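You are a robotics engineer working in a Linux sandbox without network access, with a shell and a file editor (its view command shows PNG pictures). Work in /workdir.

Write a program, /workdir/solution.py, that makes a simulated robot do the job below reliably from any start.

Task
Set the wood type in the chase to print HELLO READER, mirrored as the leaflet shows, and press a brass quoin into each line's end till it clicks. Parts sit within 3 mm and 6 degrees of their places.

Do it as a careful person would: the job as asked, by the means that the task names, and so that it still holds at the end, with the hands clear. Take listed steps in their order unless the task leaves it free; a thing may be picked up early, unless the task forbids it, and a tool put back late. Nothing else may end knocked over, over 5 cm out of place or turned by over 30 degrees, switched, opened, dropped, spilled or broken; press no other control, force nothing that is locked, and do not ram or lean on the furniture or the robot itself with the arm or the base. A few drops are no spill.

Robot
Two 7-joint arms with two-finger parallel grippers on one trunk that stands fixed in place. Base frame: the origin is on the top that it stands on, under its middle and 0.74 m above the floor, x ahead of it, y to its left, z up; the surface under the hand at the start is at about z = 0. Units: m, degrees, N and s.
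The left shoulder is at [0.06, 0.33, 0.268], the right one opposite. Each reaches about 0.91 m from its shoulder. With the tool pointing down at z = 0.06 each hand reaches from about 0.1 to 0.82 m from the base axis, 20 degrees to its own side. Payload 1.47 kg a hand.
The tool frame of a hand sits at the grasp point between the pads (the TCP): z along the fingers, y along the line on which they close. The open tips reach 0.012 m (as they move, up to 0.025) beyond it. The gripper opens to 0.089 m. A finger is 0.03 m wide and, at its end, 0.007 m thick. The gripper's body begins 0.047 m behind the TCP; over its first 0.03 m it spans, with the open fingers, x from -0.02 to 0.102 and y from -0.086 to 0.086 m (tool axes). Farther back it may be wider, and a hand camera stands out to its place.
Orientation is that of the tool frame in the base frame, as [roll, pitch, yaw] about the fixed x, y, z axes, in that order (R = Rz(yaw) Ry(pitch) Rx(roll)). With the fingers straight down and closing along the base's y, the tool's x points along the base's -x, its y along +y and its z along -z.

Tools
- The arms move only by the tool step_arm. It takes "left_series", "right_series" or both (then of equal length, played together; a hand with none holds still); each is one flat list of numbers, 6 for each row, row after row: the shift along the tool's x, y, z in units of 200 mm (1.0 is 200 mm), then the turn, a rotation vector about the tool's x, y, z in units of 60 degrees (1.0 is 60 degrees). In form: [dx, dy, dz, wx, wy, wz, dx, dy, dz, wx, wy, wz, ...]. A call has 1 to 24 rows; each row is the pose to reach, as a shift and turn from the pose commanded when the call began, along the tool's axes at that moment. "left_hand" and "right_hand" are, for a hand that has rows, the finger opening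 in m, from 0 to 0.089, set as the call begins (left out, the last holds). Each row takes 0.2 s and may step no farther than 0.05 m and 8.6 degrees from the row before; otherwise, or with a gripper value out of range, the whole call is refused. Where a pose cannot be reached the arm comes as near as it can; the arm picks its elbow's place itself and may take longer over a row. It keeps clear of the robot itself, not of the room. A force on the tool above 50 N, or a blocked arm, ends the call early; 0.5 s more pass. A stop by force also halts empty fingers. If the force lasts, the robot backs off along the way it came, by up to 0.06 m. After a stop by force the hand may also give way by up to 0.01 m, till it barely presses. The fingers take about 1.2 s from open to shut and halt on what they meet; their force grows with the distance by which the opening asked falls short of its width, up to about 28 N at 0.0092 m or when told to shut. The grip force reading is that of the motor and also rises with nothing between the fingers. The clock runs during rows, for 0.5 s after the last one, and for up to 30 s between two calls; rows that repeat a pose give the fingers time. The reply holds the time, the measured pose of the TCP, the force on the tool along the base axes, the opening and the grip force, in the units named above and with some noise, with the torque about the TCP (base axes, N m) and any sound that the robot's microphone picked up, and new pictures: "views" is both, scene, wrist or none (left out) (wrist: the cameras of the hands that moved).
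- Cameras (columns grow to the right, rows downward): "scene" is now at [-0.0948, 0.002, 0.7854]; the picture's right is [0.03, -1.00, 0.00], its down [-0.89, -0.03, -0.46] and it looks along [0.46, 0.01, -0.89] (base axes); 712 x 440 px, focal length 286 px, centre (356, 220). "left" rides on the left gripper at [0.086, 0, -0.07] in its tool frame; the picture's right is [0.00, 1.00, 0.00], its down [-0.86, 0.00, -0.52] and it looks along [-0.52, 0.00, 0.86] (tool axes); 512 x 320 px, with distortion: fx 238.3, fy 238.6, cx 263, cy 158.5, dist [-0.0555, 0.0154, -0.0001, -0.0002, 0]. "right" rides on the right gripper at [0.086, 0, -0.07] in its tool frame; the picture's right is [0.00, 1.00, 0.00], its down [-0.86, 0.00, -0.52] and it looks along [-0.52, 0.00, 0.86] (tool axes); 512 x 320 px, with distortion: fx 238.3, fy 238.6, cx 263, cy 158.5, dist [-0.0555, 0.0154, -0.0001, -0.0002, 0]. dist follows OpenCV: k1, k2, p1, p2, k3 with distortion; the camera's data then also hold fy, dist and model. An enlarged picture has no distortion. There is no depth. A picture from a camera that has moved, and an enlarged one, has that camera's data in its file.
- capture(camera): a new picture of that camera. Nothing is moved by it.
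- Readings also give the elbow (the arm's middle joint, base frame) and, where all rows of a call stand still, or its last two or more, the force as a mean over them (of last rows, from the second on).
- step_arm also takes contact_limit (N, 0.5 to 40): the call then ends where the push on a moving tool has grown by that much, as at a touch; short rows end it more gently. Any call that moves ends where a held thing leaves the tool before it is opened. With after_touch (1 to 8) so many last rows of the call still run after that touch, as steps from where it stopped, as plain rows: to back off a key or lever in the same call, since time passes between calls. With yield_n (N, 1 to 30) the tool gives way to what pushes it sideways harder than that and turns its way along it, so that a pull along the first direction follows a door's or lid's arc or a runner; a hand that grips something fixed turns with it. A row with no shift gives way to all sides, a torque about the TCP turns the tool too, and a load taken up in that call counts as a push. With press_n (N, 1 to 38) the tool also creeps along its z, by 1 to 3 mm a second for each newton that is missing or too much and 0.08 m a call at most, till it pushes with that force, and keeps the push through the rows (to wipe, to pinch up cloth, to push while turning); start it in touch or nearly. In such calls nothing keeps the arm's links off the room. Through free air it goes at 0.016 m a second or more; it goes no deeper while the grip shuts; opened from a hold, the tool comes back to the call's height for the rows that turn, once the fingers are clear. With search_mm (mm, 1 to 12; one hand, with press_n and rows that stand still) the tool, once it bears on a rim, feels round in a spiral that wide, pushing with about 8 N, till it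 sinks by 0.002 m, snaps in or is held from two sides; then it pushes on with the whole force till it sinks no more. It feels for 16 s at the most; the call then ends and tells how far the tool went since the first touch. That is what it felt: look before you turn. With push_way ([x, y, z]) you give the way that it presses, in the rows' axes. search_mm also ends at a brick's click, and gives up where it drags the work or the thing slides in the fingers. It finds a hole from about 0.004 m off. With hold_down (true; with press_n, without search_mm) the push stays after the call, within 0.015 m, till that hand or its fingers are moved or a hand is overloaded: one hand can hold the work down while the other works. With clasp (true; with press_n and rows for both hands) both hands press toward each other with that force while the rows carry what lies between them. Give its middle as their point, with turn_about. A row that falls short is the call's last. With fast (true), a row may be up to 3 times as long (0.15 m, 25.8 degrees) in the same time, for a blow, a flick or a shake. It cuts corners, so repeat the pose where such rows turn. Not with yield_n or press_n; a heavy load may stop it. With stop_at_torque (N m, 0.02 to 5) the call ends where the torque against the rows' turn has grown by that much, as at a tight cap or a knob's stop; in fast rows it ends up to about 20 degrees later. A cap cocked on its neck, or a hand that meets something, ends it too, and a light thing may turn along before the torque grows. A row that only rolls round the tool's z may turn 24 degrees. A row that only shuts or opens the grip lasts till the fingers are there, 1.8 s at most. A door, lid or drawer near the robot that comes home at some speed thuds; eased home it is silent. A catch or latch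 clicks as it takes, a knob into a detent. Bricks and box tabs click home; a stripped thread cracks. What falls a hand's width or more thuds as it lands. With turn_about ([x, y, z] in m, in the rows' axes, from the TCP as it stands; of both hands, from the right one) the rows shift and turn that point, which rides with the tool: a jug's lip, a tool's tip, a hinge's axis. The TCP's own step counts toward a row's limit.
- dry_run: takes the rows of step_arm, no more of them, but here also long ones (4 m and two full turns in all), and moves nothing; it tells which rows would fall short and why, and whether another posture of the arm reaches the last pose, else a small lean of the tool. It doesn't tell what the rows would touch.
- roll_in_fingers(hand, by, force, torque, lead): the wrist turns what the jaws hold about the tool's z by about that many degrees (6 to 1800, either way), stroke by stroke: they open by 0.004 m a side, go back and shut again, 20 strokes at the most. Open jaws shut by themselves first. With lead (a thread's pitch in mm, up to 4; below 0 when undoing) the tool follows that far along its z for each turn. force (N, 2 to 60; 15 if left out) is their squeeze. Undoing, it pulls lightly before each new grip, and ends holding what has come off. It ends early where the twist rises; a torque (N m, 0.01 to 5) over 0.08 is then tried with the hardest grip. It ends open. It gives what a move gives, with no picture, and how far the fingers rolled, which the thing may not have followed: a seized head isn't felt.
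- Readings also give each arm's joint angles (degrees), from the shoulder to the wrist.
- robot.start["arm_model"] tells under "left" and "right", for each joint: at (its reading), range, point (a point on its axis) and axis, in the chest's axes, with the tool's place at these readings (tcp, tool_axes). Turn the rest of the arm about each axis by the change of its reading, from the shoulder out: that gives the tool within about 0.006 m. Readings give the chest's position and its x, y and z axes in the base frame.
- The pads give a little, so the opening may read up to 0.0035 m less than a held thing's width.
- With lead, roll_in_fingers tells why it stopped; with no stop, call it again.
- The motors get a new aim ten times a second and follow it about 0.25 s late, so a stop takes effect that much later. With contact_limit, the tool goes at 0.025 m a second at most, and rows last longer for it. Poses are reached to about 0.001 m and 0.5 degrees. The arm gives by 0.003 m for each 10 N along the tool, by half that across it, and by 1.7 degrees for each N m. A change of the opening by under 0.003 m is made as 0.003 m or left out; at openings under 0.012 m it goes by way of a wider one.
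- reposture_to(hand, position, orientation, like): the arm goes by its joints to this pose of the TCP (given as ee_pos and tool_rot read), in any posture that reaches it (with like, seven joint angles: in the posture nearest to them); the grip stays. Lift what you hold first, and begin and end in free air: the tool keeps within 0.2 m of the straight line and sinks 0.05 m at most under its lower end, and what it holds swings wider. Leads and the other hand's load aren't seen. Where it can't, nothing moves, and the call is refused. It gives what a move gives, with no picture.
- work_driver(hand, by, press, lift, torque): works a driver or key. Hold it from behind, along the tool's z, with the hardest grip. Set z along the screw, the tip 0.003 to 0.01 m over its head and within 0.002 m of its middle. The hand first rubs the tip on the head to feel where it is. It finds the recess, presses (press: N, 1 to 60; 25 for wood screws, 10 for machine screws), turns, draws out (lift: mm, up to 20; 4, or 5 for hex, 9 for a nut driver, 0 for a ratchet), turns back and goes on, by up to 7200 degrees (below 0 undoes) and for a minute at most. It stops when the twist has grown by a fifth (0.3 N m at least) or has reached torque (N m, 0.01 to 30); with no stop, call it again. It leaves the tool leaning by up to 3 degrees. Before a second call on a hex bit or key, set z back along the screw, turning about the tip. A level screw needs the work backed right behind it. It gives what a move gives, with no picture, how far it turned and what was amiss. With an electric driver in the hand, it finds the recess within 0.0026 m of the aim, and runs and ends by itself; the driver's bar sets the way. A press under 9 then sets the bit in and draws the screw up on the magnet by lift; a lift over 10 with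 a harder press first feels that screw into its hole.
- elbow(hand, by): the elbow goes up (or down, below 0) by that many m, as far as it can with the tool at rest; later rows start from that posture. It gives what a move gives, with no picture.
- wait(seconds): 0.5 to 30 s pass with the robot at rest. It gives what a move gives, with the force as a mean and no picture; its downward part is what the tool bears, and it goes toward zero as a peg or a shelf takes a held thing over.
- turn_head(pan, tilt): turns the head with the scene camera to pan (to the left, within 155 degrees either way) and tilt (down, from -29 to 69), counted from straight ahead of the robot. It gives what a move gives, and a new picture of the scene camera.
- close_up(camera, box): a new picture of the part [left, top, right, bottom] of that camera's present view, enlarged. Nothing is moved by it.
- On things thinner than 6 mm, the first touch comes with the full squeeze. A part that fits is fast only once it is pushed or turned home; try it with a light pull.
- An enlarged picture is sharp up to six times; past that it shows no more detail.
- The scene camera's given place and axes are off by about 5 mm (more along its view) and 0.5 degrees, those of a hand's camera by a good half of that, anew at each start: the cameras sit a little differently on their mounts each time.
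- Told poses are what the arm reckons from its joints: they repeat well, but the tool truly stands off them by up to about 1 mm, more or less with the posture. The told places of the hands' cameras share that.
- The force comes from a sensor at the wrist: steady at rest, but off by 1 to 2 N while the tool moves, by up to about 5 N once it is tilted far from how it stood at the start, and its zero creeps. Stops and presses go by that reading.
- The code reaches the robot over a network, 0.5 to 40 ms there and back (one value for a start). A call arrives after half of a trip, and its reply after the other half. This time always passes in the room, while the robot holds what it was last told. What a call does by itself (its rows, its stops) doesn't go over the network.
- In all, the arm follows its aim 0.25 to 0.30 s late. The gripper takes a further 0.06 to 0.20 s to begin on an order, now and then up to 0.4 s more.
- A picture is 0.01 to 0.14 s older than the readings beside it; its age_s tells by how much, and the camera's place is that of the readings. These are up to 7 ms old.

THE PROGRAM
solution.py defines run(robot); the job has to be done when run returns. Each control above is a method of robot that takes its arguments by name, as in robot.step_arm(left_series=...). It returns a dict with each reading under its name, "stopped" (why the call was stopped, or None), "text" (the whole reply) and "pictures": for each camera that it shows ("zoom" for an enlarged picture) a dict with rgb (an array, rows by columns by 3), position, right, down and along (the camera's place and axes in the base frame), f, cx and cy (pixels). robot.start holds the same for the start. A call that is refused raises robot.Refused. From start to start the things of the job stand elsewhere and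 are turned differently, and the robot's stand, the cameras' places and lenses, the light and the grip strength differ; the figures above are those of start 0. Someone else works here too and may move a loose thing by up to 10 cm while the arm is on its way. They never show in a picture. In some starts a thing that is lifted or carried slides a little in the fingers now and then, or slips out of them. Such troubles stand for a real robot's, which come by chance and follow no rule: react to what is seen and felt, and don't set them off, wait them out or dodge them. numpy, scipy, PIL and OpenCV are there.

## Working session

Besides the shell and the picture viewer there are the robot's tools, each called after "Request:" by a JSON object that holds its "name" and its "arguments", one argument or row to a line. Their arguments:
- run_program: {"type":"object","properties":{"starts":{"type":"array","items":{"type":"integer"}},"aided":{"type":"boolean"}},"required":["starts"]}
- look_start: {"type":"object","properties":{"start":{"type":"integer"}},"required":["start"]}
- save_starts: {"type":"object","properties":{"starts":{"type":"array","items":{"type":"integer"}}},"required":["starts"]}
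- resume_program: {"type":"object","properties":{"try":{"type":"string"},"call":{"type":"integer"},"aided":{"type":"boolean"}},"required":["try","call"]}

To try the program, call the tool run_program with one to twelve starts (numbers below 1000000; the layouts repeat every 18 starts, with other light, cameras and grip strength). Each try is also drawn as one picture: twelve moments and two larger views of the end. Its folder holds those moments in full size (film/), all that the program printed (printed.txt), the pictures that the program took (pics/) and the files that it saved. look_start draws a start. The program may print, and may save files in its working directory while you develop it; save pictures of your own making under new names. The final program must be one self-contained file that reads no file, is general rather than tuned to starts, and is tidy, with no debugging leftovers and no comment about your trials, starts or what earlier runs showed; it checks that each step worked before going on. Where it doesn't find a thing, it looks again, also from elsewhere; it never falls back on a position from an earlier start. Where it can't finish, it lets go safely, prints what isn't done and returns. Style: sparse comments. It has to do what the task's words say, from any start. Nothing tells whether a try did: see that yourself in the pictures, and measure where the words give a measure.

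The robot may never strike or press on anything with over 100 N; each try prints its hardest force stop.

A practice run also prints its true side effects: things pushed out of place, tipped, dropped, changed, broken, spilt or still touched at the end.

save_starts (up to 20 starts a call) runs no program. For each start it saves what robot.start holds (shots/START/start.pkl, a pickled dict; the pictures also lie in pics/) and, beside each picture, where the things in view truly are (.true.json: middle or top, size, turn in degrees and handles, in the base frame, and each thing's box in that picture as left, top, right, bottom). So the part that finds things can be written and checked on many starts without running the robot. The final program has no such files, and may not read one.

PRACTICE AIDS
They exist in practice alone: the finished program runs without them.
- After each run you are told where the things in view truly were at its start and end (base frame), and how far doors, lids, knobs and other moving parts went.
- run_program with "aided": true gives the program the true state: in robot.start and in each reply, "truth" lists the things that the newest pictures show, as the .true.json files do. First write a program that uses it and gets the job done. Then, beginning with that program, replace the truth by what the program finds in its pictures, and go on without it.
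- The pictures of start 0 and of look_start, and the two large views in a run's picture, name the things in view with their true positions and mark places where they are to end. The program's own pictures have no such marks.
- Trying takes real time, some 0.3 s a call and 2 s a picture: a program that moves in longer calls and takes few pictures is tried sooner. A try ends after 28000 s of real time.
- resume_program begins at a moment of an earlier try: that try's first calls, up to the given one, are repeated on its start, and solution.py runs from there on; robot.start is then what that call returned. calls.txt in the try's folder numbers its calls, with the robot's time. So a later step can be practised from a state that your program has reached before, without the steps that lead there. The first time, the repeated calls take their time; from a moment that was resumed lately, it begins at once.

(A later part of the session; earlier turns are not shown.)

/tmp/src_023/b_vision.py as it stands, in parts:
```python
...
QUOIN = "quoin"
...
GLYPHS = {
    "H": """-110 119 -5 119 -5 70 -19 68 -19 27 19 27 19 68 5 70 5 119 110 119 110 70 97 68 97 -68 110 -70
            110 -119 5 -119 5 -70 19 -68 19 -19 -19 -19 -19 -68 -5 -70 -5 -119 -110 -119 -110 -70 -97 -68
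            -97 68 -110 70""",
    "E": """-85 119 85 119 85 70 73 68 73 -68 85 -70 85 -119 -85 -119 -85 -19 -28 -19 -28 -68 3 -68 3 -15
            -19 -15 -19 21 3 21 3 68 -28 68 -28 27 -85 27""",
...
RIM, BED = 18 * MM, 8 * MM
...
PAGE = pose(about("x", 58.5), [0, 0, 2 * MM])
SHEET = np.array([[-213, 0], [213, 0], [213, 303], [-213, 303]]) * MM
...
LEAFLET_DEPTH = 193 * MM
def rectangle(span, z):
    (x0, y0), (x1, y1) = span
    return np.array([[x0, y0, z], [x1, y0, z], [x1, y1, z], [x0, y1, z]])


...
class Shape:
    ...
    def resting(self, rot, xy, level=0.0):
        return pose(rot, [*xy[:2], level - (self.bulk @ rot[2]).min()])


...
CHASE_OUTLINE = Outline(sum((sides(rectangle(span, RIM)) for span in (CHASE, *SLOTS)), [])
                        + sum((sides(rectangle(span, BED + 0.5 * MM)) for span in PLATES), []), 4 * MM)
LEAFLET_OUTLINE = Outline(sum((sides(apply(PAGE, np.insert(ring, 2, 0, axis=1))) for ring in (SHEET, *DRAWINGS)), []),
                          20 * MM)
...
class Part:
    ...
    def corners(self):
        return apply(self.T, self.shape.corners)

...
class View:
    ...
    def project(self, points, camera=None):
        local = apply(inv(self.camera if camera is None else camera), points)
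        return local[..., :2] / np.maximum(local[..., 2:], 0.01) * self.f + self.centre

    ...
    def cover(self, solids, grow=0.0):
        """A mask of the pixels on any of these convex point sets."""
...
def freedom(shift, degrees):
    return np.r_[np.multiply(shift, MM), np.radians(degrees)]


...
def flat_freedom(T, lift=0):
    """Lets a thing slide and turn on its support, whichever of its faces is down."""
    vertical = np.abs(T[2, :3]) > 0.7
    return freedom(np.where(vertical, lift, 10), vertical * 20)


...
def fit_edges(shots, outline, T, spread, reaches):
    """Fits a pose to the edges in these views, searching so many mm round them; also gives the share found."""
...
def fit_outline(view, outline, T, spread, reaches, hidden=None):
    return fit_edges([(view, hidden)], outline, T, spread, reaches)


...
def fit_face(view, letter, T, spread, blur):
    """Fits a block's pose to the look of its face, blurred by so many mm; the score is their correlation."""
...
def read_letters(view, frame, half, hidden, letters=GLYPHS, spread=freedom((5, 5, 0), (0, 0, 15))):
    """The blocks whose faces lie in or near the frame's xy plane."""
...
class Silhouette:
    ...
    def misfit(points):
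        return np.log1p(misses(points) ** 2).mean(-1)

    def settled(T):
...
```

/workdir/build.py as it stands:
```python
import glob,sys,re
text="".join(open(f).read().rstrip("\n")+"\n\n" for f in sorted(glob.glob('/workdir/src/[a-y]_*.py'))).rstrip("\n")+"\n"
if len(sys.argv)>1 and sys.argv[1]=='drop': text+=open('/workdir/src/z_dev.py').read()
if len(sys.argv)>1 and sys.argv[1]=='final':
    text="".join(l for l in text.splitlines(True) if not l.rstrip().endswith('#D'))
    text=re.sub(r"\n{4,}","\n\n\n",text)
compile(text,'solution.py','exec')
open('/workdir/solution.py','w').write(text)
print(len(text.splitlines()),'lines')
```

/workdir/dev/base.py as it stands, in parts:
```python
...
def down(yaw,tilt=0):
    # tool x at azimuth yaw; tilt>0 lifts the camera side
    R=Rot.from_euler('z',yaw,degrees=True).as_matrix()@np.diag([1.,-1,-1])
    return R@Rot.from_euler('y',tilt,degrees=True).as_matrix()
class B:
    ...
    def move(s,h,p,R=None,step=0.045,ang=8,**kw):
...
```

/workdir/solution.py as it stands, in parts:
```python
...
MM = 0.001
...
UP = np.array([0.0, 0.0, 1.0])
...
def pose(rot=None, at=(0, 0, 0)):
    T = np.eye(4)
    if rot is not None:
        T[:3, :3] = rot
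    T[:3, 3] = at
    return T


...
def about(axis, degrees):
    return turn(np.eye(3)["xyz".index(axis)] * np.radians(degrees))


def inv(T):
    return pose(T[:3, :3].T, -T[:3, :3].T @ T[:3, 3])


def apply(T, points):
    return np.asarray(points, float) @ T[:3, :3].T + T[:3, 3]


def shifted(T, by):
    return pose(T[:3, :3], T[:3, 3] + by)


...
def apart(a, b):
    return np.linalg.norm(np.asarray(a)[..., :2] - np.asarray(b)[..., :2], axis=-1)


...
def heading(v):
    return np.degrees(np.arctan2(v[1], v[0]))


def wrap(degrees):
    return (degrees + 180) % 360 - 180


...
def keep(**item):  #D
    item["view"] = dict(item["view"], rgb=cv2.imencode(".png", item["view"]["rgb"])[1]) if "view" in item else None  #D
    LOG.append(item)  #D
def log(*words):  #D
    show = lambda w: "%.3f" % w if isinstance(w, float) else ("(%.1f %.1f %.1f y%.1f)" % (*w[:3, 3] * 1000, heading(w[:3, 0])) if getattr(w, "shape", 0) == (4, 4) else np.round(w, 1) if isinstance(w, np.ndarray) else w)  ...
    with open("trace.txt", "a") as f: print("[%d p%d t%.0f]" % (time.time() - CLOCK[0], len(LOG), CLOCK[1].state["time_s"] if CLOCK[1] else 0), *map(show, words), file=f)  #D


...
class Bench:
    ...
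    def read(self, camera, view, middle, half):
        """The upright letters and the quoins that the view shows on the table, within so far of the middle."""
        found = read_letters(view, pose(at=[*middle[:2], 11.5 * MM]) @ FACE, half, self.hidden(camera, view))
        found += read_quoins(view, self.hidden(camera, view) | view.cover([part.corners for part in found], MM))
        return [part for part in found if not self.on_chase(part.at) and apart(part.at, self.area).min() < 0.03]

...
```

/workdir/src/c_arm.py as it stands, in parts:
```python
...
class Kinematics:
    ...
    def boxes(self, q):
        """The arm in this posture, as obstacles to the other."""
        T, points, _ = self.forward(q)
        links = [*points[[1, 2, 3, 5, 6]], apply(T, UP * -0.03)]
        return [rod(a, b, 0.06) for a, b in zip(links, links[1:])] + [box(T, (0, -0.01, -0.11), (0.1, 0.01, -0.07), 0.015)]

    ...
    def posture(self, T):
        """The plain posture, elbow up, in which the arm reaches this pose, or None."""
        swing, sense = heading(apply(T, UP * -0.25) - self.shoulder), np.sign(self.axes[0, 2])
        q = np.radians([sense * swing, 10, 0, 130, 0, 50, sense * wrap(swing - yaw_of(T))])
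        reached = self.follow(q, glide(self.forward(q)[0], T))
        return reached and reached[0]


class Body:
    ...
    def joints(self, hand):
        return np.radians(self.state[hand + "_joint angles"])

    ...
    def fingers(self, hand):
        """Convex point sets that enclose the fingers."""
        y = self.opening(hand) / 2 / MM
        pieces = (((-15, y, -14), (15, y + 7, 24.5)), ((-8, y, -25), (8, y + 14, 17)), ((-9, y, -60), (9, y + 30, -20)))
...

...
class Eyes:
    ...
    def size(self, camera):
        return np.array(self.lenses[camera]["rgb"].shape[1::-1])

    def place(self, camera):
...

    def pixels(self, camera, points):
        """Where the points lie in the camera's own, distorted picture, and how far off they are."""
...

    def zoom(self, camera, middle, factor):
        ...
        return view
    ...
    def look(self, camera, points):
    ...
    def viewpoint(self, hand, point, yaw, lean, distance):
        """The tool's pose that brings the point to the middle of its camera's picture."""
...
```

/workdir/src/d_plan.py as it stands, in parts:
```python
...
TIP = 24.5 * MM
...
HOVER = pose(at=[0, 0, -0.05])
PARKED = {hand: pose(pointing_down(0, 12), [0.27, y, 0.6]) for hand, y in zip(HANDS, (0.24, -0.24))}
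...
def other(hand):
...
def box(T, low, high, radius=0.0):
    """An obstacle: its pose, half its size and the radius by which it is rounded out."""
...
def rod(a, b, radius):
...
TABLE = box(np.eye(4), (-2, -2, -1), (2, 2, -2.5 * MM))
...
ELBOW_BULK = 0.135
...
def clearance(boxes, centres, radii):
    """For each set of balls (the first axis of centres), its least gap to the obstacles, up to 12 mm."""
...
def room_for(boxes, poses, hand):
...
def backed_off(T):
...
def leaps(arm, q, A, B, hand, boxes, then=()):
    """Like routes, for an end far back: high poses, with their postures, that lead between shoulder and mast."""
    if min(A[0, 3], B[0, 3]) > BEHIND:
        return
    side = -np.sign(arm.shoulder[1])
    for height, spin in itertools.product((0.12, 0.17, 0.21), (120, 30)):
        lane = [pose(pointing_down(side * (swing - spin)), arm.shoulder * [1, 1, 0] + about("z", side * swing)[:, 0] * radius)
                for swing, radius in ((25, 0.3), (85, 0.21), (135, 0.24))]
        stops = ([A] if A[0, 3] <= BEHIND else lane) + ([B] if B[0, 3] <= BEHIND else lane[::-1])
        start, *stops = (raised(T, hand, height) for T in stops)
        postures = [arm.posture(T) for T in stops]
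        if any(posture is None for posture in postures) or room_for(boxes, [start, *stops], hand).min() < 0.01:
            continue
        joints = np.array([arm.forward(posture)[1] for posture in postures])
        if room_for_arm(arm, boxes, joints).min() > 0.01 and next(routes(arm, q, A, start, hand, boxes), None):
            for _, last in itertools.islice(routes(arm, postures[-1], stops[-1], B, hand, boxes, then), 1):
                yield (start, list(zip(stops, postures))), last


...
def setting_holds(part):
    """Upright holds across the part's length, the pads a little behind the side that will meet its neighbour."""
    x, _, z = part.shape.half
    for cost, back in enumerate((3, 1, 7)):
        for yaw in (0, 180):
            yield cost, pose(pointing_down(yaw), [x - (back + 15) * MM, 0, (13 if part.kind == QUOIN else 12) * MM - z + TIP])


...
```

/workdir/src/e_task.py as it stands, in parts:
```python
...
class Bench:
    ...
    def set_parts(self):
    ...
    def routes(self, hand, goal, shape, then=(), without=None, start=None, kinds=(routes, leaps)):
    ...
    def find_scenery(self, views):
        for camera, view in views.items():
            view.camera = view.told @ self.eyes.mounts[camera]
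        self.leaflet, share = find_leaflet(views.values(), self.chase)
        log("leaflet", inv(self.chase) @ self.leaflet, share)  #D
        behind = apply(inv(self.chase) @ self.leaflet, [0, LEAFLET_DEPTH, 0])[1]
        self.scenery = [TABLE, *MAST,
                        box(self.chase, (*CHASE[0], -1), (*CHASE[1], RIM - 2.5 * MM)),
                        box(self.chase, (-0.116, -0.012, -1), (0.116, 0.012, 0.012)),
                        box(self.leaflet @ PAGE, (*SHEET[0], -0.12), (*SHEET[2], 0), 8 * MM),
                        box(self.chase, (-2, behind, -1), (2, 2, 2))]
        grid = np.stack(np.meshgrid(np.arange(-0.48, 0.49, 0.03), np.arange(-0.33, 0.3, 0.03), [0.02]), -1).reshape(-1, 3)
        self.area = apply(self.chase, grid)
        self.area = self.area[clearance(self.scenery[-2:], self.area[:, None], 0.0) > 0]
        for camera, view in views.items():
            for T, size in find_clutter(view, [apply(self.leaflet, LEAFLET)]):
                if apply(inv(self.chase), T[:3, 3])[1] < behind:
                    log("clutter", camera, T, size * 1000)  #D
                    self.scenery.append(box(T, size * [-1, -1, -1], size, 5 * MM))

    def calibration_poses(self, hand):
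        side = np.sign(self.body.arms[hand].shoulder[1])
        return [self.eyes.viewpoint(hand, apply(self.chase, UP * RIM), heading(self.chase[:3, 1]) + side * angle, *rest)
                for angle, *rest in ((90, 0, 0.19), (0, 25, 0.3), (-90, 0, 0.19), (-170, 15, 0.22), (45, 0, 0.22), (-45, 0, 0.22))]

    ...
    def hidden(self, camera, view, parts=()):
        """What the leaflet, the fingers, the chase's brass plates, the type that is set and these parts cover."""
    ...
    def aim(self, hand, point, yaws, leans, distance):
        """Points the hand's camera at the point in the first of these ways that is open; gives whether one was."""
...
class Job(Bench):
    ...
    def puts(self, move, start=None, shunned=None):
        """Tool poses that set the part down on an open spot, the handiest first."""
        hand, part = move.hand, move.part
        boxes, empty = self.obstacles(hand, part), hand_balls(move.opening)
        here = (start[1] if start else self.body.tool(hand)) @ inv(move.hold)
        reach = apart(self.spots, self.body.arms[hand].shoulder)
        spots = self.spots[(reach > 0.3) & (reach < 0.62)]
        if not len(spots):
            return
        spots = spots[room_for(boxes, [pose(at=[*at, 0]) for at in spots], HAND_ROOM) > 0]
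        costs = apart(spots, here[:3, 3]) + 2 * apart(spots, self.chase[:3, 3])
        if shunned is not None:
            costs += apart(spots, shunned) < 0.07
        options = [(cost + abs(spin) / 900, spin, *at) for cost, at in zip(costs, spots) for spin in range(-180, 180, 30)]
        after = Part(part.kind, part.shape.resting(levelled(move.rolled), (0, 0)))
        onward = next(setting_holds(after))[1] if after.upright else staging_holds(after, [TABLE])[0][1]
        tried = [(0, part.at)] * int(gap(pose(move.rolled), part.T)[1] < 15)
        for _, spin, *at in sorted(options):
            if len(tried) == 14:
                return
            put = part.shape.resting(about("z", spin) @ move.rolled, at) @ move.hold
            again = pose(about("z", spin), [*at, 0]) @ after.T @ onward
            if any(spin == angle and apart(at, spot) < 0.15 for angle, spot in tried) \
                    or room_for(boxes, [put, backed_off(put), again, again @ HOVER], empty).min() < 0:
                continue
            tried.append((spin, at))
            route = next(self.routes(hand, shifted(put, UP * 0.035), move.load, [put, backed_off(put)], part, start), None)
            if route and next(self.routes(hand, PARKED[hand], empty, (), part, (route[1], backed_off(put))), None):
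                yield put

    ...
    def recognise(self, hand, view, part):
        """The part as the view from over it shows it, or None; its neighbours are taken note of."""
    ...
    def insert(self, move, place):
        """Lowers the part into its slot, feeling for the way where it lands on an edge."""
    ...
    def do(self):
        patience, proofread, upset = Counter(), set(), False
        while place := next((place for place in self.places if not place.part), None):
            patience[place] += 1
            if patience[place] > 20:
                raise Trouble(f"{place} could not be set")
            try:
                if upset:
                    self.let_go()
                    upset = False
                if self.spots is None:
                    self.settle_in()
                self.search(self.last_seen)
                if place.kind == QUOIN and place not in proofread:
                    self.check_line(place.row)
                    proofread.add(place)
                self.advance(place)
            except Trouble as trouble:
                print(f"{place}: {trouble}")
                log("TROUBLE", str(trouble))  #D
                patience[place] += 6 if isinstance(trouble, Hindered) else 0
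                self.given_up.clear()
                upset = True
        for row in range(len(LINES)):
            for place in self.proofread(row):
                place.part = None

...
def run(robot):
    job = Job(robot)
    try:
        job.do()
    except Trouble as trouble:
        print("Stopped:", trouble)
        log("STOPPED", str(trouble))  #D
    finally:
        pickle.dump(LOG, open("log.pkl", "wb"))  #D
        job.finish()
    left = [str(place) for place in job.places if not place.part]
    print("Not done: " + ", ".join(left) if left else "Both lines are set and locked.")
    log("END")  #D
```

```bash
cd /workdir; sed -n 330,620p src/b_vision.py
```

```text
            pixels = view.project(apply(seen, marks))
            miss = (view.project(apply(T, marks), view.told @ mount) - pixels)[view.inside(pixels)]
            rows.append(miss.ravel() * view.grain(seen[:3, 3]) / MM)
        return np.concatenate(rows)

    x = np.zeros(6 + np.count_nonzero(chase_spread))
    for _ in range(4):
        x = x - newton_step(misses, x, 0.1)
    return moved(np.eye(4), mount_spread, x[:6]), moved(chase, chase_spread, x[6:]), np.sqrt(np.mean(misses(x) ** 2))


def chase_guesses(view):
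    """The likeliest poses of the chase, best first."""
    pitch, half = 3 * MM, 0.6
    frame = pose(at=[0.35, 0, RIM])

    def contrast(light, warmth):
        layers = np.dstack([light, 4 * warmth]).astype(np.float32)
        return np.clip(layers - blurred(layers, 4), -0.4, 0.4)

    drawing = np.zeros((81, 81, 2), np.float32)
    for span, value in ((CHASE, (-0.35, -0.08)), *((slot, (-0.45, -0.08)) for slot in SLOTS),
                        *((plate, (0.2, 0.3)) for plate in PLATES), (LABEL, (0.25, 0))):
        cv2.fillConvexPoly(drawing, ((rectangle(span, 0)[:, :2] / pitch + 40) * 16).astype(np.int32), value, shift=4)
    drawing = contrast(*cv2.split(blurred(drawing, 0.8)))
    light = np.log(view.rgb.mean(2) + 10)
    seen = view.plan(np.ones_like(light), frame, half, pitch) > 0.99
    plan = contrast(view.plan(light, frame, half, pitch), view.plan(view.warmth, frame, half, pitch))
    plan = np.where(cv2.erode(seen.view(np.uint8), disc(8))[..., None], plan, np.float32(0.1))
    angles = range(0, 360, 5)
    scores = np.array([cv2.matchTemplate(plan, cv2.warpAffine(drawing, cv2.getRotationMatrix2D((40, 40), -angle, 1), (81, 81)),
                                         cv2.TM_CCORR_NORMED) for angle in angles])
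    for _ in range(4):
        i, row, column = np.unravel_index(scores.argmax(), scores.shape)
        yield pose(about("z", angles[i]), [*(frame[:2, 3] + (np.array([column, row]) + 40) * pitch - half), 0])
        scores[:, max(row - 8, 0):row + 9, max(column - 8, 0):column + 9] = 0


def find_leaflet(views, chase):
    """Searches behind the chase for the pale page; gives its pose and the share of its edges that show."""
    grid = np.stack(np.meshgrid(np.arange(-0.3, 0.3, 0.006), np.arange(0.08, 0.36, 0.005), [0.0]), -1).reshape(-1, 3)
    paper = np.cross(PAGE[:3, 2], LEAFLET_OUTLINE.tangents) * 6 * MM
    lights = [blurred(np.log(view.rgb.mean(2) + 10), 0.8) for view in views]
    fits = []
    for angle in np.arange(-16, 16.1, 2):
        turned, score = pose(about("z", angle)), 0
        for view, light in zip(views, lights):
            pale, dark = (cv2.remap(light, view.project(apply(chase, apply(turned, points) + grid[:, None])).astype(np.float32),
                                    None, cv2.INTER_LINEAR, borderValue=np.nan)
                          for points in (LEAFLET_OUTLINE.points + paper, LEAFLET_OUTLINE.points - paper))
            score = score + np.nansum(np.tanh((pale - dark) / 0.3), axis=1)
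        fits.append((chase @ shifted(turned, grid[score.argmax()]), score.max() / len(paper)))
    return max(fits, key=lambda fit: fit[1])


def find_clutter(view, known):
    """Footprints (centre, size, angle) and heights of the boxes and trays on the table."""
    pitch, half = 3 * MM, 0.75
    frame = pose(at=[0.35, 0, 0.01])
    warmth = view.plan(view.warmth * ~view.cover(known, 8 * MM), frame, half, pitch)
    closed = cv2.morphologyEx((warmth > 0.22).view(np.uint8), cv2.MORPH_CLOSE, disc(3))
    bulky = cv2.morphologyEx(closed, cv2.MORPH_OPEN, disc(7))
    thin = cv2.morphologyEx(warmth, cv2.MORPH_TOPHAT, disc(6)) > 0.1
    boxes = []
    for mask, height in ((bulky, 0.19), (thin.view(np.uint8), 0.028)):
        for contour in cv2.findContours(mask, cv2.RETR_EXTERNAL, cv2.CHAIN_APPROX_SIMPLE)[0]:
            centre, size, angle = cv2.minAreaRect(contour)
            if 0.06 < max(size) * pitch < 0.35 and min(size) * pitch > 0.04:
                at = frame[:2, 3] + np.array(centre) * pitch - half
                boxes.append((pose(about("z", angle), [*at, 0]), np.array([*np.array(size) * pitch / 2, height])))
    return boxes


# ---------------------------------------------------------------- finding parts

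@functools.cache
def face_picture(letter, blur):
    """Wood (1) and ink (0) at 0.2 mm to a pixel, with the block's middle at pixel 120; blur is in mm."""
    picture = np.ones((241, 241), np.float32)
    for value, ring in zip((0, 1, 1), GLYPHS[letter].split("|")):
        cv2.fillPoly(picture, [np.array(ring.split(), np.int32).reshape(-1, 2) + 240], value, shift=1)
    return blurred(picture, blur / 0.2)


def on_face(letter, xy):
    return (np.abs(xy) <= SHAPES[letter].half[:2] - 0.7 * MM).all(-1)


def normalised(values):
    return unit(values - values.mean())


@functools.cache
def stencils():
    """Every letter at every 15 degrees, on a patch of 21 by 21 pixels of 2 mm."""
    grid = (np.indices((21, 21))[::-1].reshape(2, -1).T - 10) * 2 * MM
    names = list(itertools.product(GLYPHS, range(0, 360, 15)))
    masks, patterns = np.zeros((2, len(grid), len(names)), np.float32)
    for i, (letter, angle) in enumerate(names):
        xy = grid @ about("z", angle)[:2, :2]
        mask = on_face(letter, xy)
        masks[mask, i] = 1
        patterns[mask, i] = normalised(sample(face_picture(letter, 1.3), xy[mask] / (0.2 * MM) + 120))
    return names, masks, patterns


def fit_face(view, letter, T, spread, blur):
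    """Fits a block's pose to the look of its face, blurred by so many mm; the score is their correlation."""
    grain = view.grain(T[:3, 3])
    ticks = np.arange(-15, 15.01, 1.5 * blur) * MM
    xy = np.stack(np.meshgrid(ticks, ticks), -1).reshape(-1, 2)
    sight = unit(apply(inv(T @ FACE), view.eye))
    smear = sight[:2] / max(sight[2], 0.4) * RELIEF / 2
    xy = xy[on_face(letter, xy)]
    points = apply(FACE, np.insert(xy, 2, 0, axis=1))
    picture = face_picture(letter, round(float(np.hypot(blur, 0.7 * grain / MM)), 1))
    wanted = normalised(np.minimum(*(sample(picture, (xy + side * smear) / (0.2 * MM) + 120) for side in (-1, 1))))
    low = np.clip(view.project(T[:3, 3]) - 0.035 / grain, 0, view.size - 2).astype(int)
    high = low + int(0.07 / grain) + 2
    image = blurred(view.wood[low[1]:high[1], low[0]:high[0]], blur * MM / grain)

    def misses(x):
        return 30 * (normalised(sample(image, view.project(apply(moved(T, spread, x), points)) - low)) - wanted)

    x = np.zeros(np.count_nonzero(spread))
    for _ in range(8):
        step = newton_step(misses, x)
        x = x - step
        if np.abs(step).max() < 0.01:
            break
    return Part(letter, moved(T, spread, x), 1 - np.sum(misses(x) ** 2) / 1800, grain)


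def likeliest_letter(view, T):
    """The letter that a block in this pose seems to bear, or None."""
    best = max((fit_face(view, letter, T, freedom((2, 2, 0), (0, 0, 3)), 0.45) for letter in GLYPHS), key=lambda fit: fit.score)
    return best.kind if best.score > 0.6 else None


def read_letters(view, frame, half, hidden, letters=GLYPHS, spread=freedom((5, 5, 0), (0, 0, 15))):
    """The blocks whose faces lie in or near the frame's xy plane."""
    pitch = 2 * MM
    names, masks, patterns = stencils()
    plan, shown = (view.plan(image, frame, half + 10 * pitch, pitch) for image in (view.wood, np.float32(~hidden)))
    mean, square = cv2.blur(plan, (13, 13)), cv2.blur(plan ** 2, (13, 13))
    likely = (square > 1.04 * mean ** 2) & (cv2.erode(shown, disc(6)) > 0.9)
    cells = np.argwhere(likely[10:-10, 10:-10])
    windows = np.lib.stride_tricks.sliding_window_view(plan, (21, 21))
    scores = np.zeros((len(cells), len(names)), np.float32)
    for first in range(0, len(cells), 4000):
        patches = windows[tuple(cells[first:first + 4000].T)].reshape(-1, 441)
        variance = patches ** 2 @ masks - (patches @ masks) ** 2 / masks.sum(0)
        scores[first:first + 4000] = patches @ patterns / np.sqrt(np.maximum(variance, 1))
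    scores *= [letter in letters for letter, _ in names]
    best, parts = scores.max(1, initial=0), []
    for _ in range(60):
        if best.max(initial=0) < 0.72:
            break
        distance = np.linalg.norm(cells - cells[best.argmax()], axis=1) * pitch
        near = np.flatnonzero(distance < 4 * MM)
        ranking, tried, fits = scores[near].max(0), [], []
        for i in np.argsort(-ranking)[:8]:
            letter, angle = names[i]
            if ranking[i] > ranking.max() - 0.12 and not any(letter == a and abs(wrap(angle - b)) < 40 for a, b in tried):
                tried.append(names[i])
                xy = cells[near[scores[near, i].argmax()]][::-1] * pitch - half
                fits.append(fit_face(view, letter, frame @ pose(about("z", angle), [*xy, 0]) @ inv(FACE), spread, 1.0))
        fits = [fit_face(view, fit.kind, fit.T, spread, 0.45) for fit in fits if fit.score > 0.86]
        part = max(fits, key=lambda fit: fit.score, default=None)
        found = part is not None and part.score > 0.885 and view.inside(view.project(part.face), -1).all()
        if found:
            parts.append(part)
        best[distance < (17 * MM if found else 7 * MM)] = 0
    return parts


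def find_patches(view, hidden, glow):
    """The mask and the hull of each patch of wood or brass that could be a part."""
    grain = view.grain(view.cast(view.size / 2, 0.01))
    darkest = view.rgb.min(2)
    glint = (darkest > 190) & (cv2.morphologyEx(darkest, cv2.MORPH_TOPHAT, np.ones((int(0.025 / grain),) * 2)) > 50)
    warm = (((view.glow > glow) | glint) & ~hidden).view(np.uint8)
    warm = cv2.morphologyEx(cv2.morphologyEx(warm, cv2.MORPH_CLOSE, disc(0.7 * MM / grain)), cv2.MORPH_OPEN, disc(1))
    count, labels, stats, centres = cv2.connectedComponentsWithStats(warm)
    for i in range(1, count):
        if 150 < stats[i, cv2.CC_STAT_AREA] * (view.grain(view.cast(centres[i], 0.01)) / MM) ** 2 < 1800:
            mask = labels == i
            if np.percentile(view.glow[mask], 80) > 1.5 * glow:
                yield mask, cv2.convexHull(np.argwhere(mask)[:, ::-1].astype(np.int32))[:, 0]


def extents(pixels):
    """How far the pixels reach in each direction of the compass."""
    return (pixels @ COMPASS.T).max(-2)


def centre_of(hull):
    return 2 * extents(hull) @ COMPASS / len(COMPASS)


def fit_quoin(view, hull):
    """Fits a quoin on the table to a patch's hull and then to the edges."""
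    shape, fits = SHAPES[QUOIN], []
    for rest in (about("y", 90), np.eye(3), about("x", 90), about("y", 180)):
        tries = []
        for angle in range(0, 180, 6):
            T = shape.resting(about("z", angle) @ rest, [0, 0])
            T[:3, 3] = view.cast(centre_of(hull), T[2, 3])
            pixels = view.project(apply(T, shape.corners))
            tries.append((np.std(extents(hull - centre_of(hull)) - extents(pixels - centre_of(pixels))), T))
        T = min(tries, key=lambda pair: pair[0])[1]
        fits += [fit_outline(view, shape.outline, guess, flat_freedom(guess), (3, 2, 1.2, 0.8))
                 for guess in (T, nudged(T, np.r_[0, 0, 0, UP * np.pi]))]
    misses = np.array([extents(hull) - extents(view.project(apply(T, shape.corners))) for T, _ in fits])
    misses = np.minimum(np.abs(misses - np.median(misses, axis=1, keepdims=True)), 8).mean(1)
    T, share = fits[np.argmax([share for _, share in fits] - 0.09 * misses)]
    return Part(QUOIN, T, share, view.grain(T[:3, 3]))


def read_quoins(view, hidden):
    parts = []
    for mask, hull in find_patches(view, hidden, 0.22):
        red, green, blue = view.rgb[mask].mean(0)
        if green - blue > 0.4 * (red - blue) and view.inside(hull, 2).all():
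            parts.append(fit_quoin(view, hull))
    return [part for part in parts if part.score > 0.4]


class Silhouette:
    """A patch's hull in one view; whole marks the directions in which nothing cuts it short."""

    def __init__(self, view, hull, hidden):
        self.view, self.hidden = view, hidden
        self.extents, self.ray = extents(hull), unit(view.cast(centre_of(hull), 0) - view.eye)
        cut = cv2.dilate(hidden.view(np.uint8), disc(3), borderValue=1)
        self.whole = sample(cut, hull[(hull @ COMPASS.T).argmax(0)]) == 0

    def misses(self, points):
        """By how many mm the hull reaches beyond these corners, in each direction."""
        beyond = (self.extents - extents(self.view.project(points))) * self.view.grain(points.reshape(-1, 3)[0]) / MM
        return np.where(self.whole, beyond, np.maximum(beyond, 0))


def meeting_point(silhouettes):
    across = [np.eye(3) - np.outer(seen.ray, seen.ray) for seen in silhouettes]
    return np.linalg.solve(sum(across), sum(square @ seen.view.eye for square, seen in zip(across, silhouettes)))


def face_evidence(kind, T, silhouettes):
    """Speaks for a pose whose face shows the letter, and against one whose face should show it and does not."""
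    face = T @ FACE
    views = [seen.view for seen in silhouettes if unit(seen.view.eye - face[:3, 3]) @ T[:3, 2] > 0.35]
    if kind == QUOIN or not views:
        return 0.0
    return 2 * (max(fit_face(view, kind, T, freedom((1, 1, 0), (0, 0, 2)), 1.0).score for view in views) - 0.7)


def fit_tumbled(kind, silhouettes):
    """Fits a part that may lie any way to its silhouettes, then to its edges and its face."""
    shape, free = SHAPES[kind], freedom((8, 8, 8), (25, 25, 25))

    def misses(points):
        return np.concatenate([seen.misses(points) for seen in silhouettes], axis=-1)

    def misfit(points):
        return np.log1p(misses(points) ** 2).mean(-1)

    def settled(T):
        def placed(x):
            return misses(apply(moved(T, free, x), shape.corners))

        x = np.zeros(6)
        for _ in range(7):
            x = x - newton_step(placed, x, 1 / (1 + placed(x) ** 2 / 4))
        return moved(T, free, x)

    attitudes = Rotation.random(1500, random_state=0).as_matrix()
    points = shape.corners @ attitudes.transpose(0, 2, 1) + meeting_point(silhouettes)
    for size in (6, 4, 3, 2, 1):
        shifts = np.vstack([np.eye(3), -np.eye(3), np.zeros(3)]) * size * MM
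        points += shifts[np.argmin([misfit(points + shift) for shift in shifts], axis=0)][:, None]
    poses = [settled(pose(attitudes[i], points[i, 0] - attitudes[i] @ shape.corners[0])) for i in misfit(points).argsort()[:16]]
    best = min(poses, key=lambda T: misfit(apply(T, shape.corners)))
    fits = []
    for rot in Rotation.create_group("O").as_matrix():
        T, share = fit_edges([(seen.view, seen.hidden) for seen in silhouettes], shape.outline, settled(best @ pose(rot)),
                             freedom((3, 3, 3), (8, 8, 8)), (3, 2, 1.5))
        fits.append((share - 0.2 * misfit(apply(T, shape.corners)) + face_evidence(kind, T, silhouettes), T))
    score, T = max(fits, key=lambda fit: fit[0])
    return Part(kind, T, score, 0.3 * MM)
```

```bash
cd /workdir; python build.py final; python - <<'EOF'
import ast,re,collections
t=open('/workdir/solution.py').read()
tree=ast.parse(t)
names=collections.Counter(re.findall(r'[A-Za-z_]\w*',t))
for n in ast.walk(tree):
    if isinstance(n,(ast.FunctionDef,ast.ClassDef)) and names[n.name]<2: print('unused def',n.name)
    if isinstance(n,ast.Name) and isinstance(n.ctx,ast.Store) and names[n.id]<2: print('unused name',n.id)
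    if isinstance(n,ast.Attribute) and isinstance(n.ctx,ast.Store) and names[n.attr]<2: print('unused attr',n.attr)
for f in ast.walk(tree):
    if isinstance(f,ast.FunctionDef):
        st={n.id for n in ast.walk(f) if isinstance(n,ast.Name) and isinstance(n.ctx,ast.Store)}|{a.arg for a in f.args.args}
        ld={n.id for n in ast.walk(f) if isinstance(n,ast.Name) and isinstance(n.ctx,ast.Load)}
        u=st-ld-{'_','self'}
        if u: print(f.name,'unused',u)
print([ (i+1,len(l)) for i,l in enumerate(t.splitlines()) if len(l)>128])
print(sum(len(l)>120 for l in t.splitlines()))
print([l for l in t.splitlines() if '#' in l and '----' not in l])
for w in ('log(','keep(','pickle','time.','open(','truth','LOG','CLOCK'): print(w,t.count(w),end='; ')
EOF
python -m pyflakes solution.py 2>&1 | head
```

```text
1936 lines
unused def run
unused def __str__
find_scenery unused {'share'}
[(1407, 131), (1654, 135), (1762, 130)]
32
['# The mirrored letters as seen from above, in 0.1 mm; "|" begins a counter.', "# The chase's frame lies on the table: x to the right along the lines, y away from its label.", "# The leaflet's frame lies at the middle of its foot. Its page leans back and bears three dark drawings.", "        self.points[4] += self.axes[4] * ((self.points[3] - self.points[4]) @ self.axes[4])  # the forearm's bend"]
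log( 2; keep( 0; pickle 0; time. 0; open( 2; truth 0; LOG 0; CLOCK 0; 
python3.13: No module named pyflakes
```

```bash
cd /workdir; grep -n "read_letters(\|flat_freedom(\|find_leaflet(" solution.py | cut -c1-170; awk 'length>120{print FILENAME":"FNR": "$0}' src/[a-y]_*.py | grep -v '#D$' | cut -c1-175
```

```text
372:def flat_freedom(T, lift=0):
490:def find_leaflet(views, chase):
591:def read_letters(view, frame, half, hidden, letters=GLYPHS, spread=freedom((5, 5, 0), (0, 0, 15))):
663:        fits += [fit_outline(view, shape.outline, guess, flat_freedom(guess), (3, 2, 1.2, 0.8))
1389:        self.leaflet, share = find_leaflet(views.values(), self.chase)
1436:        found = read_letters(view, pose(at=[*middle[:2], 11.5 * MM]) @ FACE, half, self.hidden(camera, view))
1675:        spread = flat_freedom(part.T) if part.flat else freedom((0.5, 0.5, 0.5), (1, 1, 1))
src/b_vision.py:107: LEAFLET = np.vstack([apply(PAGE, np.insert(SHEET, 2, 0, axis=1)), rectangle([SHEET[0], [SHEET[1, 0], LEAFLET_DEPTH]], 0)])
src/b_vision.py:220:             cuts = [points[i] + (points[j] - points[i]) * depths[i] / (depths[i] - depths[j]) for i in ahead for j in behind]
src/b_vision.py:360:     scores = np.array([cv2.matchTemplate(plan, cv2.warpAffine(drawing, cv2.getRotationMatrix2D((40, 40), -angle, 1), (81, 81)),
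src/b_vision.py:377:             pale, dark = (cv2.remap(light, view.project(apply(chase, apply(turned, points) + grid[:, None])).astype(np.float32),
src/b_vision.py:465:     best = max((fit_face(view, letter, T, freedom((2, 2, 0), (0, 0, 3)), 0.45) for letter in GLYPHS), key=lambda fit: fit.score)
src/b_vision.py:493:             if ranking[i] > ranking.max() - 0.12 and not any(letter == a and abs(wrap(angle - b)) < 40 for a, b in tried):
src/b_vision.py:611:     poses = [settled(pose(attitudes[i], points[i, 0] - attitudes[i] @ shape.corners[0])) for i in misfit(points).argsort()[:16]]
src/b_vision.py:615:         T, share = fit_edges([(seen.view, seen.hidden) for seen in silhouettes], shape.outline, settled(best @ pose(rot)),
src/c_arm.py:43:         return [rod(a, b, 0.06) for a, b in zip(links, links[1:])] + [box(T, (0, -0.01, -0.11), (0.1, 0.01, -0.07), 0.015)]
src/c_arm.py:230:         return self.zoom(camera, (pixels.min(0) + pixels.max(0)) / 2, np.min(self.size(camera) / np.ptp(pixels, axis=0)))
src/d_plan.py:84:     return np.minimum(clearance(boxes, np.concatenate(links, axis=1), 0.06), clearance(walls, joints[:, 3:5], ELBOW_BULK))
src/d_plan.py:117:     """Clear paths from A to B, low ones first, after which the arm can pass the poses in then; each with its last posture."""
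src/d_plan.py:149:         lane = [pose(pointing_down(side * (swing - spin)), arm.shoulder * [1, 1, 0] + about("z", side * swing)[:, 0] * radius)
src/d_plan.py:202:             yield cost, pose(pointing_down(yaw), [x - (back + 15) * MM, 0, (13 if part.kind == QUOIN else 12) * MM - z + TIP])
src/d_plan.py:206:     """Holds at any lean, by cost, each with its opening and the axes, rolled toward upright, in which the part is set down."""
src/d_plan.py:219:             picks = [pose(rot, part.at + bank @ (UP * (low + rise * MM - part.at[2]) + about("z", yaw)[:, 0] * aside * MM)
src/d_plan.py:222:             overlap = np.array([4 * (np.abs(apply(hold, PAD)) < part.shape.half)[:, across].all(1).sum() for hold in holds])
src/d_plan.py:227:                 fits = (overlap > 90) & (room_for(boxes, picks, hand) > 0.5 * MM) & (room_for([TABLE], puts, hand) > 2.5 * MM)
src/e_task.py:59:         return [*self.scenery, *(arm.column for arm in arms.values()), *arms[other(hand)].boxes(self.resting[other(hand)]),
src/e_task.py:177:         grid = np.stack(np.meshgrid(np.arange(-0.48, 0.49, 0.03), np.arange(-0.33, 0.3, 0.03), [0.02]), -1).reshape(-1, 3)
src/e_task.py:189:                 for angle, *rest in ((90, 0, 0.19), (0, 25, 0.3), (-90, 0, 0.19), (-170, 15, 0.22), (45, 0, 0.22), (-45, 0, 0.22))]
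src/e_task.py:276:                 if any(abs(wrap(yaw - side)) < 40 for side in sides_seen) or not self.aim(hand, point, [yaw], (-15, 0), 0.21):
src/e_task.py:281:                 hull, at = min(self.unknown_patches(hand, view), key=lambda patch: apart(patch[1], point), default=(None, None))
src/e_task.py:396:             if start and next(self.routes(move.hand, shifted(put, UP * 0.03), move.load, [put], move.part, start), None):
src/e_task.py:425:         options = [(cost + abs(spin) / 900, spin, *at) for cost, at in zip(costs, spots) for spin in range(-180, 180, 30)]
src/e_task.py:438:             route = next(self.routes(hand, shifted(put, UP * 0.035), move.load, [put, backed_off(put)], part, start), None)
src/e_task.py:445:                  or sorted((part for part in self.parts if part.kind == place.kind), key=lambda part: (not part.upright, -part.score)))
src/e_task.py:468:         T, share = fit_outline(view, part.shape.outline, part.T, spread, (4, 2.5, 1.5, 1), self.hidden(hand, view, self.parts))
src/e_task.py:488:         seen = self.recognise(hand, self.eyes.look(hand, part.at + corners((-0.045, -0.045, 0), (0.045, 0.045, 0))), part)
src/e_task.py:531:         """Stands the held part on an open spot. An early touch may be on a stray thing, a second one means it has slid."""
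src/e_task.py:560:         solids = [apply(seen, shape.corners), *self.body.fingers(hand), *(part.corners for part in self.parts + self.set_parts())]
src/e_task.py:561:         chase, share = fit_outline(view, CHASE_OUTLINE, self.chase, freedom((1, 3, 0.5), (0.1, 0.1, 0.5)), (3, 2, 1.2, 0.8),
```

```bash
cd /workdir; cp -r src /tmp/src_025; python - <<'EOF'
def sub(f,a,b):
    f='src/'+f; t=open(f).read(); assert t.count(a)==1,(f,a,t.count(a)); open(f,'w').write(t.replace(a,b))
B,C,D,E='b_vision.py','c_arm.py','d_plan.py','e_task.py'
sub(B,'''LEAFLET = np.vstack([apply(PAGE, np.insert(SHEET, 2, 0, axis=1)), rectangle([SHEET[0], [SHEET[1, 0], LEAFLET_DEPTH]], 0)])''',
'''LEAFLET = np.vstack([apply(PAGE, np.insert(SHEET, 2, 0, axis=1)),
                     rectangle([SHEET[0], [SHEET[1, 0], LEAFLET_DEPTH]], 0)])''')
sub(B,'''            cuts = [points[i] + (points[j] - points[i]) * depths[i] / (depths[i] - depths[j]) for i in ahead for j in behind]''',
'''            cuts = [points[i] + (points[j] - points[i]) * depths[i] / (depths[i] - depths[j])
                    for i in ahead for j in behind]''')
sub(B,'''    scores = np.array([cv2.matchTemplate(plan, cv2.warpAffine(drawing, cv2.getRotationMatrix2D((40, 40), -angle, 1), (81, 81)),
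                                         cv2.TM_CCORR_NORMED) for angle in angles])''',
'''    turned = [cv2.warpAffine(drawing, cv2.getRotationMatrix2D((40, 40), -angle, 1), (81, 81)) for angle in angles]
    scores = np.array([cv2.matchTemplate(plan, template, cv2.TM_CCORR_NORMED) for template in turned])''')
sub(B,'''            pale, dark = (cv2.remap(light, view.project(apply(chase, apply(turned, points) + grid[:, None])).astype(np.float32),
                                    None, cv2.INTER_LINEAR, borderValue=np.nan)
                          for points in (LEAFLET_OUTLINE.points + paper, LEAFLET_OUTLINE.points - paper))''',
'''            rims = (view.project(apply(chase, apply(turned, points) + grid[:, None])).astype(np.float32)
                    for points in (LEAFLET_OUTLINE.points + paper, LEAFLET_OUTLINE.points - paper))
            pale, dark = (cv2.remap(light, pixels, None, cv2.INTER_LINEAR, borderValue=np.nan) for pixels in rims)''')
sub(B,'''pale page; gives its pose and the share of its edges that show."""''','''pale page; gives the leaflet's pose."""''')
sub(B,'''score.max() / len(paper)))
    return max(fits, key=lambda fit: fit[1])''','''score.max()))
    return max(fits, key=lambda fit: fit[1])[0]''')
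sub(E,'''self.leaflet, share = find_leaflet''','''self.leaflet = find_leaflet''')
sub(E,'''inv(self.chase) @ self.leaflet, share)  #D''','''inv(self.chase) @ self.leaflet)  #D''')
sub(B,'''"""Footprints (centre, size, angle) and heights of the boxes and trays on the table."""''','''"""The boxes and trays on the table: the pose of each, with half its footprint and its height."""''')
sub(B,'''    best = max((fit_face(view, letter, T, freedom((2, 2, 0), (0, 0, 3)), 0.45) for letter in GLYPHS), key=lambda fit: fit.score)''',
'''    fits = [fit_face(view, letter, T, freedom((2, 2, 0), (0, 0, 3)), 0.45) for letter in GLYPHS]
    best = max(fits, key=lambda fit: fit.score)''')
sub(B,'''            if ranking[i] > ranking.max() - 0.12 and not any(letter == a and abs(wrap(angle - b)) < 40 for a, b in tried):''',
'''            repeated = any(letter == a and abs(wrap(angle - b)) < 40 for a, b in tried)
            if ranking[i] > ranking.max() - 0.12 and not repeated:''')
sub(B,'''def read_letters(view, frame, half, hidden, letters=GLYPHS, spread=freedom((5, 5, 0), (0, 0, 15))):''','''def read_letters(view, frame, half, hidden):''')
sub(B,'''    pitch = 2 * MM
    names, masks''','''    pitch, spread = 2 * MM, freedom((5, 5, 0), (0, 0, 15))
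    names, masks''')
sub(B,'''    scores *= [letter in letters for letter, _ in names]
''','')
sub(B,'''def flat_freedom(T, lift=0):''','''def flat_freedom(T):''')
sub(B,'''np.where(vertical, lift, 10)''','''np.where(vertical, 0, 10)''')
sub(B,'''attitudes[i] @ shape.corners[0])) for i in misfit(points).argsort()[:16]]''','''attitudes[i] @ shape.corners[0]))
             for i in misfit(points).argsort()[:16]]''')
sub(B,'''    fits = []
    for rot in Rotation.create_group("O").as_matrix():
        T, share = fit_edges([(seen.view, seen.hidden) for seen in silhouettes], shape.outline, settled(best @ pose(rot)),
                             freedom((3, 3, 3), (8, 8, 8)), (3, 2, 1.5))''',
'''    fits, shots = [], [(seen.view, seen.hidden) for seen in silhouettes]
    for rot in Rotation.create_group("O").as_matrix():
        guess = settled(best @ pose(rot))
        T, share = fit_edges(shots, shape.outline, guess, freedom((3, 3, 3), (8, 8, 8)), (3, 2, 1.5))''')
sub(C,'''        return [rod(a, b, 0.06) for a, b in zip(links, links[1:])] + [box(T, (0, -0.01, -0.11), (0.1, 0.01, -0.07), 0.015)]''',
'''        camera = box(T, (0, -0.01, -0.11), (0.1, 0.01, -0.07), 0.015)
        return [*(rod(a, b, 0.06) for a, b in zip(links, links[1:])), camera]''')
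sub(C,'''        return self.zoom(camera, (pixels.min(0) + pixels.max(0)) / 2, np.min(self.size(camera) / np.ptp(pixels, axis=0)))''',
'''        factor = np.min(self.size(camera) / np.ptp(pixels, axis=0))
        return self.zoom(camera, (pixels.min(0) + pixels.max(0)) / 2, factor)''')
sub(D,'''0.06), clearance(walls, joints[:, 3:5], ELBOW_BULK))''','''0.06),
                      clearance(walls, joints[:, 3:5], ELBOW_BULK))''')
sub(D,'''"""Clear paths from A to B, low ones first, after which the arm can pass the poses in then; each with its last posture."""''',
'''"""Clear paths from A to B, low ones first, each with its last posture; the poses in then must follow on."""''')
sub(D,'''    side = -np.sign(arm.shoulder[1])
''','''    side, foot = -np.sign(arm.shoulder[1]), arm.shoulder * [1, 1, 0]
''')
sub(D,'''arm.shoulder * [1, 1, 0] + about("z", side * swing)''','''foot + about("z", side * swing)''')
sub(D,'''    x, _, z = part.shape.half
''','''    x, _, z = part.shape.half
    bare = (13 if part.kind == QUOIN else 12) * MM
''')
sub(D,'''0, (13 if part.kind == QUOIN else 12) * MM - z + TIP])''','''0, bare - z + TIP])''')
sub(D,'''"""Holds at any lean, by cost, each with its opening and the axes, rolled toward upright, in which the part is set down."""''',
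'''"""Holds at any lean, by cost, each with its opening and the axes, rolled toward upright, to set the part in."""''')
sub(D,'''            picks = [pose(rot, part.at + bank @ (UP * (low + rise * MM - part.at[2]) + about("z", yaw)[:, 0] * aside * MM)
                          - rot[:, 2] * TIP) for rise in (1.5, 6, 11, 16, 21) for aside in range(-16, 17, 4)]''',
'''            tips = [UP * (low + rise * MM - part.at[2]) + about("z", yaw)[:, 0] * aside * MM
                    for rise in (1.5, 6, 11, 16, 21) for aside in range(-16, 17, 4)]
            picks = [pose(rot, part.at + bank @ tip - rot[:, 2] * TIP) for tip in tips]''')
sub(D,'''.all(1).sum() for hold in holds])''','''.all(1).sum()
                                for hold in holds])''')
sub(D,'''                fits = (overlap > 90) & (room_for(boxes, picks, hand) > 0.5 * MM) & (room_for([TABLE], puts, hand) > 2.5 * MM)''',
'''                clear = (room_for(boxes, picks, hand) > 0.5 * MM) & (room_for([TABLE], puts, hand) > 2.5 * MM)
                fits = clear & (overlap > 90)''')
sub(E,'''arms.values()), *arms[other(hand)].boxes(self.resting[other(hand)]),''','''arms.values()),
                *arms[other(hand)].boxes(self.resting[other(hand)]),''')
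sub(E,'''        grid = np.stack(np.meshgrid(np.arange(-0.48, 0.49, 0.03), np.arange(-0.33, 0.3, 0.03), [0.02]), -1).reshape(-1, 3)
        self.area = apply(self.chase, grid)''','''        grid = np.stack(np.meshgrid(np.arange(-0.48, 0.49, 0.03), np.arange(-0.33, 0.3, 0.03), [0.02]), -1)
        self.area = apply(self.chase, grid.reshape(-1, 3))''')
sub(E,'''        return [self.eyes.viewpoint(hand, apply(self.chase, UP * RIM), heading(self.chase[:3, 1]) + side * angle, *rest)
                for angle, *rest in ((90, 0, 0.19), (0, 25, 0.3), (-90, 0, 0.19), (-170, 15, 0.22), (45, 0, 0.22), (-45, 0, 0.22))]''',
'''        middle, ahead = apply(self.chase, UP * RIM), heading(self.chase[:3, 1])
        views = (90, 0, 0.19), (0, 25, 0.3), (-90, 0, 0.19), (-170, 15, 0.22), (45, 0, 0.22), (-45, 0, 0.22)
        return [self.eyes.viewpoint(hand, middle, ahead + side * yaw, lean, distance) for yaw, lean, distance in views]''')
sub(E,'''                if any(abs(wrap(yaw - side)) < 40 for side in sides_seen) or not self.aim(hand, point, [yaw], (-15, 0), 0.21):''',
'''                repeated = any(abs(wrap(yaw - side)) < 40 for side in sides_seen)
                if repeated or not self.aim(hand, point, [yaw], (-15, 0), 0.21):''')
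sub(E,'''key=lambda patch: apart(patch[1], point), default=(None, None))''','''key=lambda patch: apart(patch[1], point),
                               default=(None, None))''')
sub(E,'''            if start and next(self.routes(move.hand, shifted(put, UP * 0.03), move.load, [put], move.part, start), None):''',
'''            above = shifted(put, UP * 0.03)
            if start and next(self.routes(move.hand, above, move.load, [put], move.part, start), None):''')
sub(E,'''*at) for cost, at in zip(costs, spots) for spin in range(-180, 180, 30)]''','''*at)
                   for cost, at in zip(costs, spots) for spin in range(-180, 180, 30)]''')
sub(E,'''            route = next(self.routes(hand, shifted(put, UP * 0.035), move.load, [put, backed_off(put)], part, start), None)
            if route and next(self.routes(hand, PARKED[hand], empty, (), part, (route[1], backed_off(put))), None):''',
'''            route = next(self.routes(hand, shifted(put, UP * 0.035), move.load, [put, away], part, start), None)
            if route and next(self.routes(hand, PARKED[hand], empty, (), part, (route[1], away)), None):''')
sub(E,'''            again = pose(about("z", spin), [*at, 0]) @ after.T @ onward''','''            away, again = backed_off(put), pose(about("z", spin), [*at, 0]) @ after.T @ onward''')
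sub(E,'''[put, backed_off(put), again, again @ HOVER]''','''[put, away, again, again @ HOVER]''')
sub(E,'''                 or sorted((part for part in self.parts if part.kind == place.kind), key=lambda part: (not part.upright, -part.score)))''',
'''                 or sorted((part for part in self.parts if part.kind == place.kind),
                           key=lambda part: (not part.upright, -part.score)))''')
sub(E,'''        T, share = fit_outline(view, part.shape.outline, part.T, spread, (4, 2.5, 1.5, 1), self.hidden(hand, view, self.parts))''',
'''        hidden = self.hidden(hand, view, self.parts)
        T, share = fit_outline(view, part.shape.outline, part.T, spread, (4, 2.5, 1.5, 1), hidden)''')
sub(E,'''        seen = self.recognise(hand, self.eyes.look(hand, part.at + corners((-0.045, -0.045, 0), (0.045, 0.045, 0))), part)''',
'''        view = self.eyes.look(hand, part.at + corners((-0.045, -0.045, 0), (0.045, 0.045, 0)))
        seen = self.recognise(hand, view, part)''')
sub(E,'''"""Stands the held part on an open spot. An early touch may be on a stray thing, a second one means it has slid."""''',
'''"""Stands the held part on an open spot. An early touch may be on a stray thing; a second means it slid."""''')
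sub(E,'''        solids = [apply(seen, shape.corners), *self.body.fingers(hand), *(part.corners for part in self.parts + self.set_parts())]
        chase, share = fit_outline(view, CHASE_OUTLINE, self.chase, freedom((1, 3, 0.5), (0.1, 0.1, 0.5)), (3, 2, 1.2, 0.8),
                                   view.cover(solids, 1.5 * MM))''',
'''        solids = [apply(seen, shape.corners), *self.body.fingers(hand),
                  *(part.corners for part in self.parts + self.set_parts())]
        chase, share = fit_outline(view, CHASE_OUTLINE, self.chase, freedom((1, 3, 0.5), (0.1, 0.1, 0.5)),
                                   (3, 2, 1.2, 0.8), view.cover(solids, 1.5 * MM))''')
sub(E,'''            except Trouble as trouble:
                print(f"{place}: {trouble}")''','''            except (Trouble, self.body.robot.Refused) as trouble:
                print(f"{place}: {trouble}")''')
sub(E,'''        job.do()
    except Trouble as trouble:''','''        job.do()
    except (Trouble, robot.Refused) as trouble:''')
EOF
python build.py final; awk 'length>120{print FNR": "length}' solution.py; sed -n '/^def run/,$p' solution.py; python build.py; cd dev; timeout 400 python plan_test.py 0 13; ls
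```

```text
1957 lines
def run(robot):
    job = Job(robot)
    try:
        job.do()
    except (Trouble, robot.Refused) as trouble:
        print("Stopped:", trouble)
    finally:
        job.finish()
    left = [str(place) for place in job.places if not place.part]
    print("Not done: " + ", ".join(left) if left else "Both lines are set and locked.")
2006 lines
0 l[90, 0, -90] r[-90, 0, 90] Hl El Ll Ll Or*-10 Or qr*0 qr*-20 ^13 qr Rr Er Ar Dr Er Rr*0 Rr ql*-20 (12s) ql | 27s calls 204 sim 418
13 l[90, 0, -90] r[-90, 0, 90] Hl El Ll Ll Ol qr*-20 (10s) qr Rr Er Ar Dl Eln Rl ql*-20 ^13 ql | 23s calls 175 sim 332
base.py
cal.py
cal2.py
cal3.py
chan.py
exam.py
fa.py
glyphs.pkl
glyphs.py
grip.py
h2.py
h3.py
held.py
hov.py
k1.py
k2.py
kin.py
lib.py
meas1.py
meas2.py
meas3.py
miss.py
mock.py
mont.py
n1.py
n2.py
n3.py
noway.py
o11.py
o11b.py
o11c.py
o11d.py
o11e.py
o11f.py
o11g.py
o11h.py
o11y.py
o11z.py
plan_test.py
q2.py
quoin_test.py
read_test.py
seg.py
syn.py
t1.py
t2.py
t3.py
test_line.py
truths.py
v1.py
v2.py
v3.py
v4.py
v5.py
v6.py
v7.py
wall.py
why.py
```

```bash
cd /workdir; python build.py final; md5sum solution.py; cp solution.py /tmp/final_026.py; cp -r src /tmp/src_026
```

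```text
1957 lines
c158ddcb5a43fe21f3693511b3ffff60  solution.py
```

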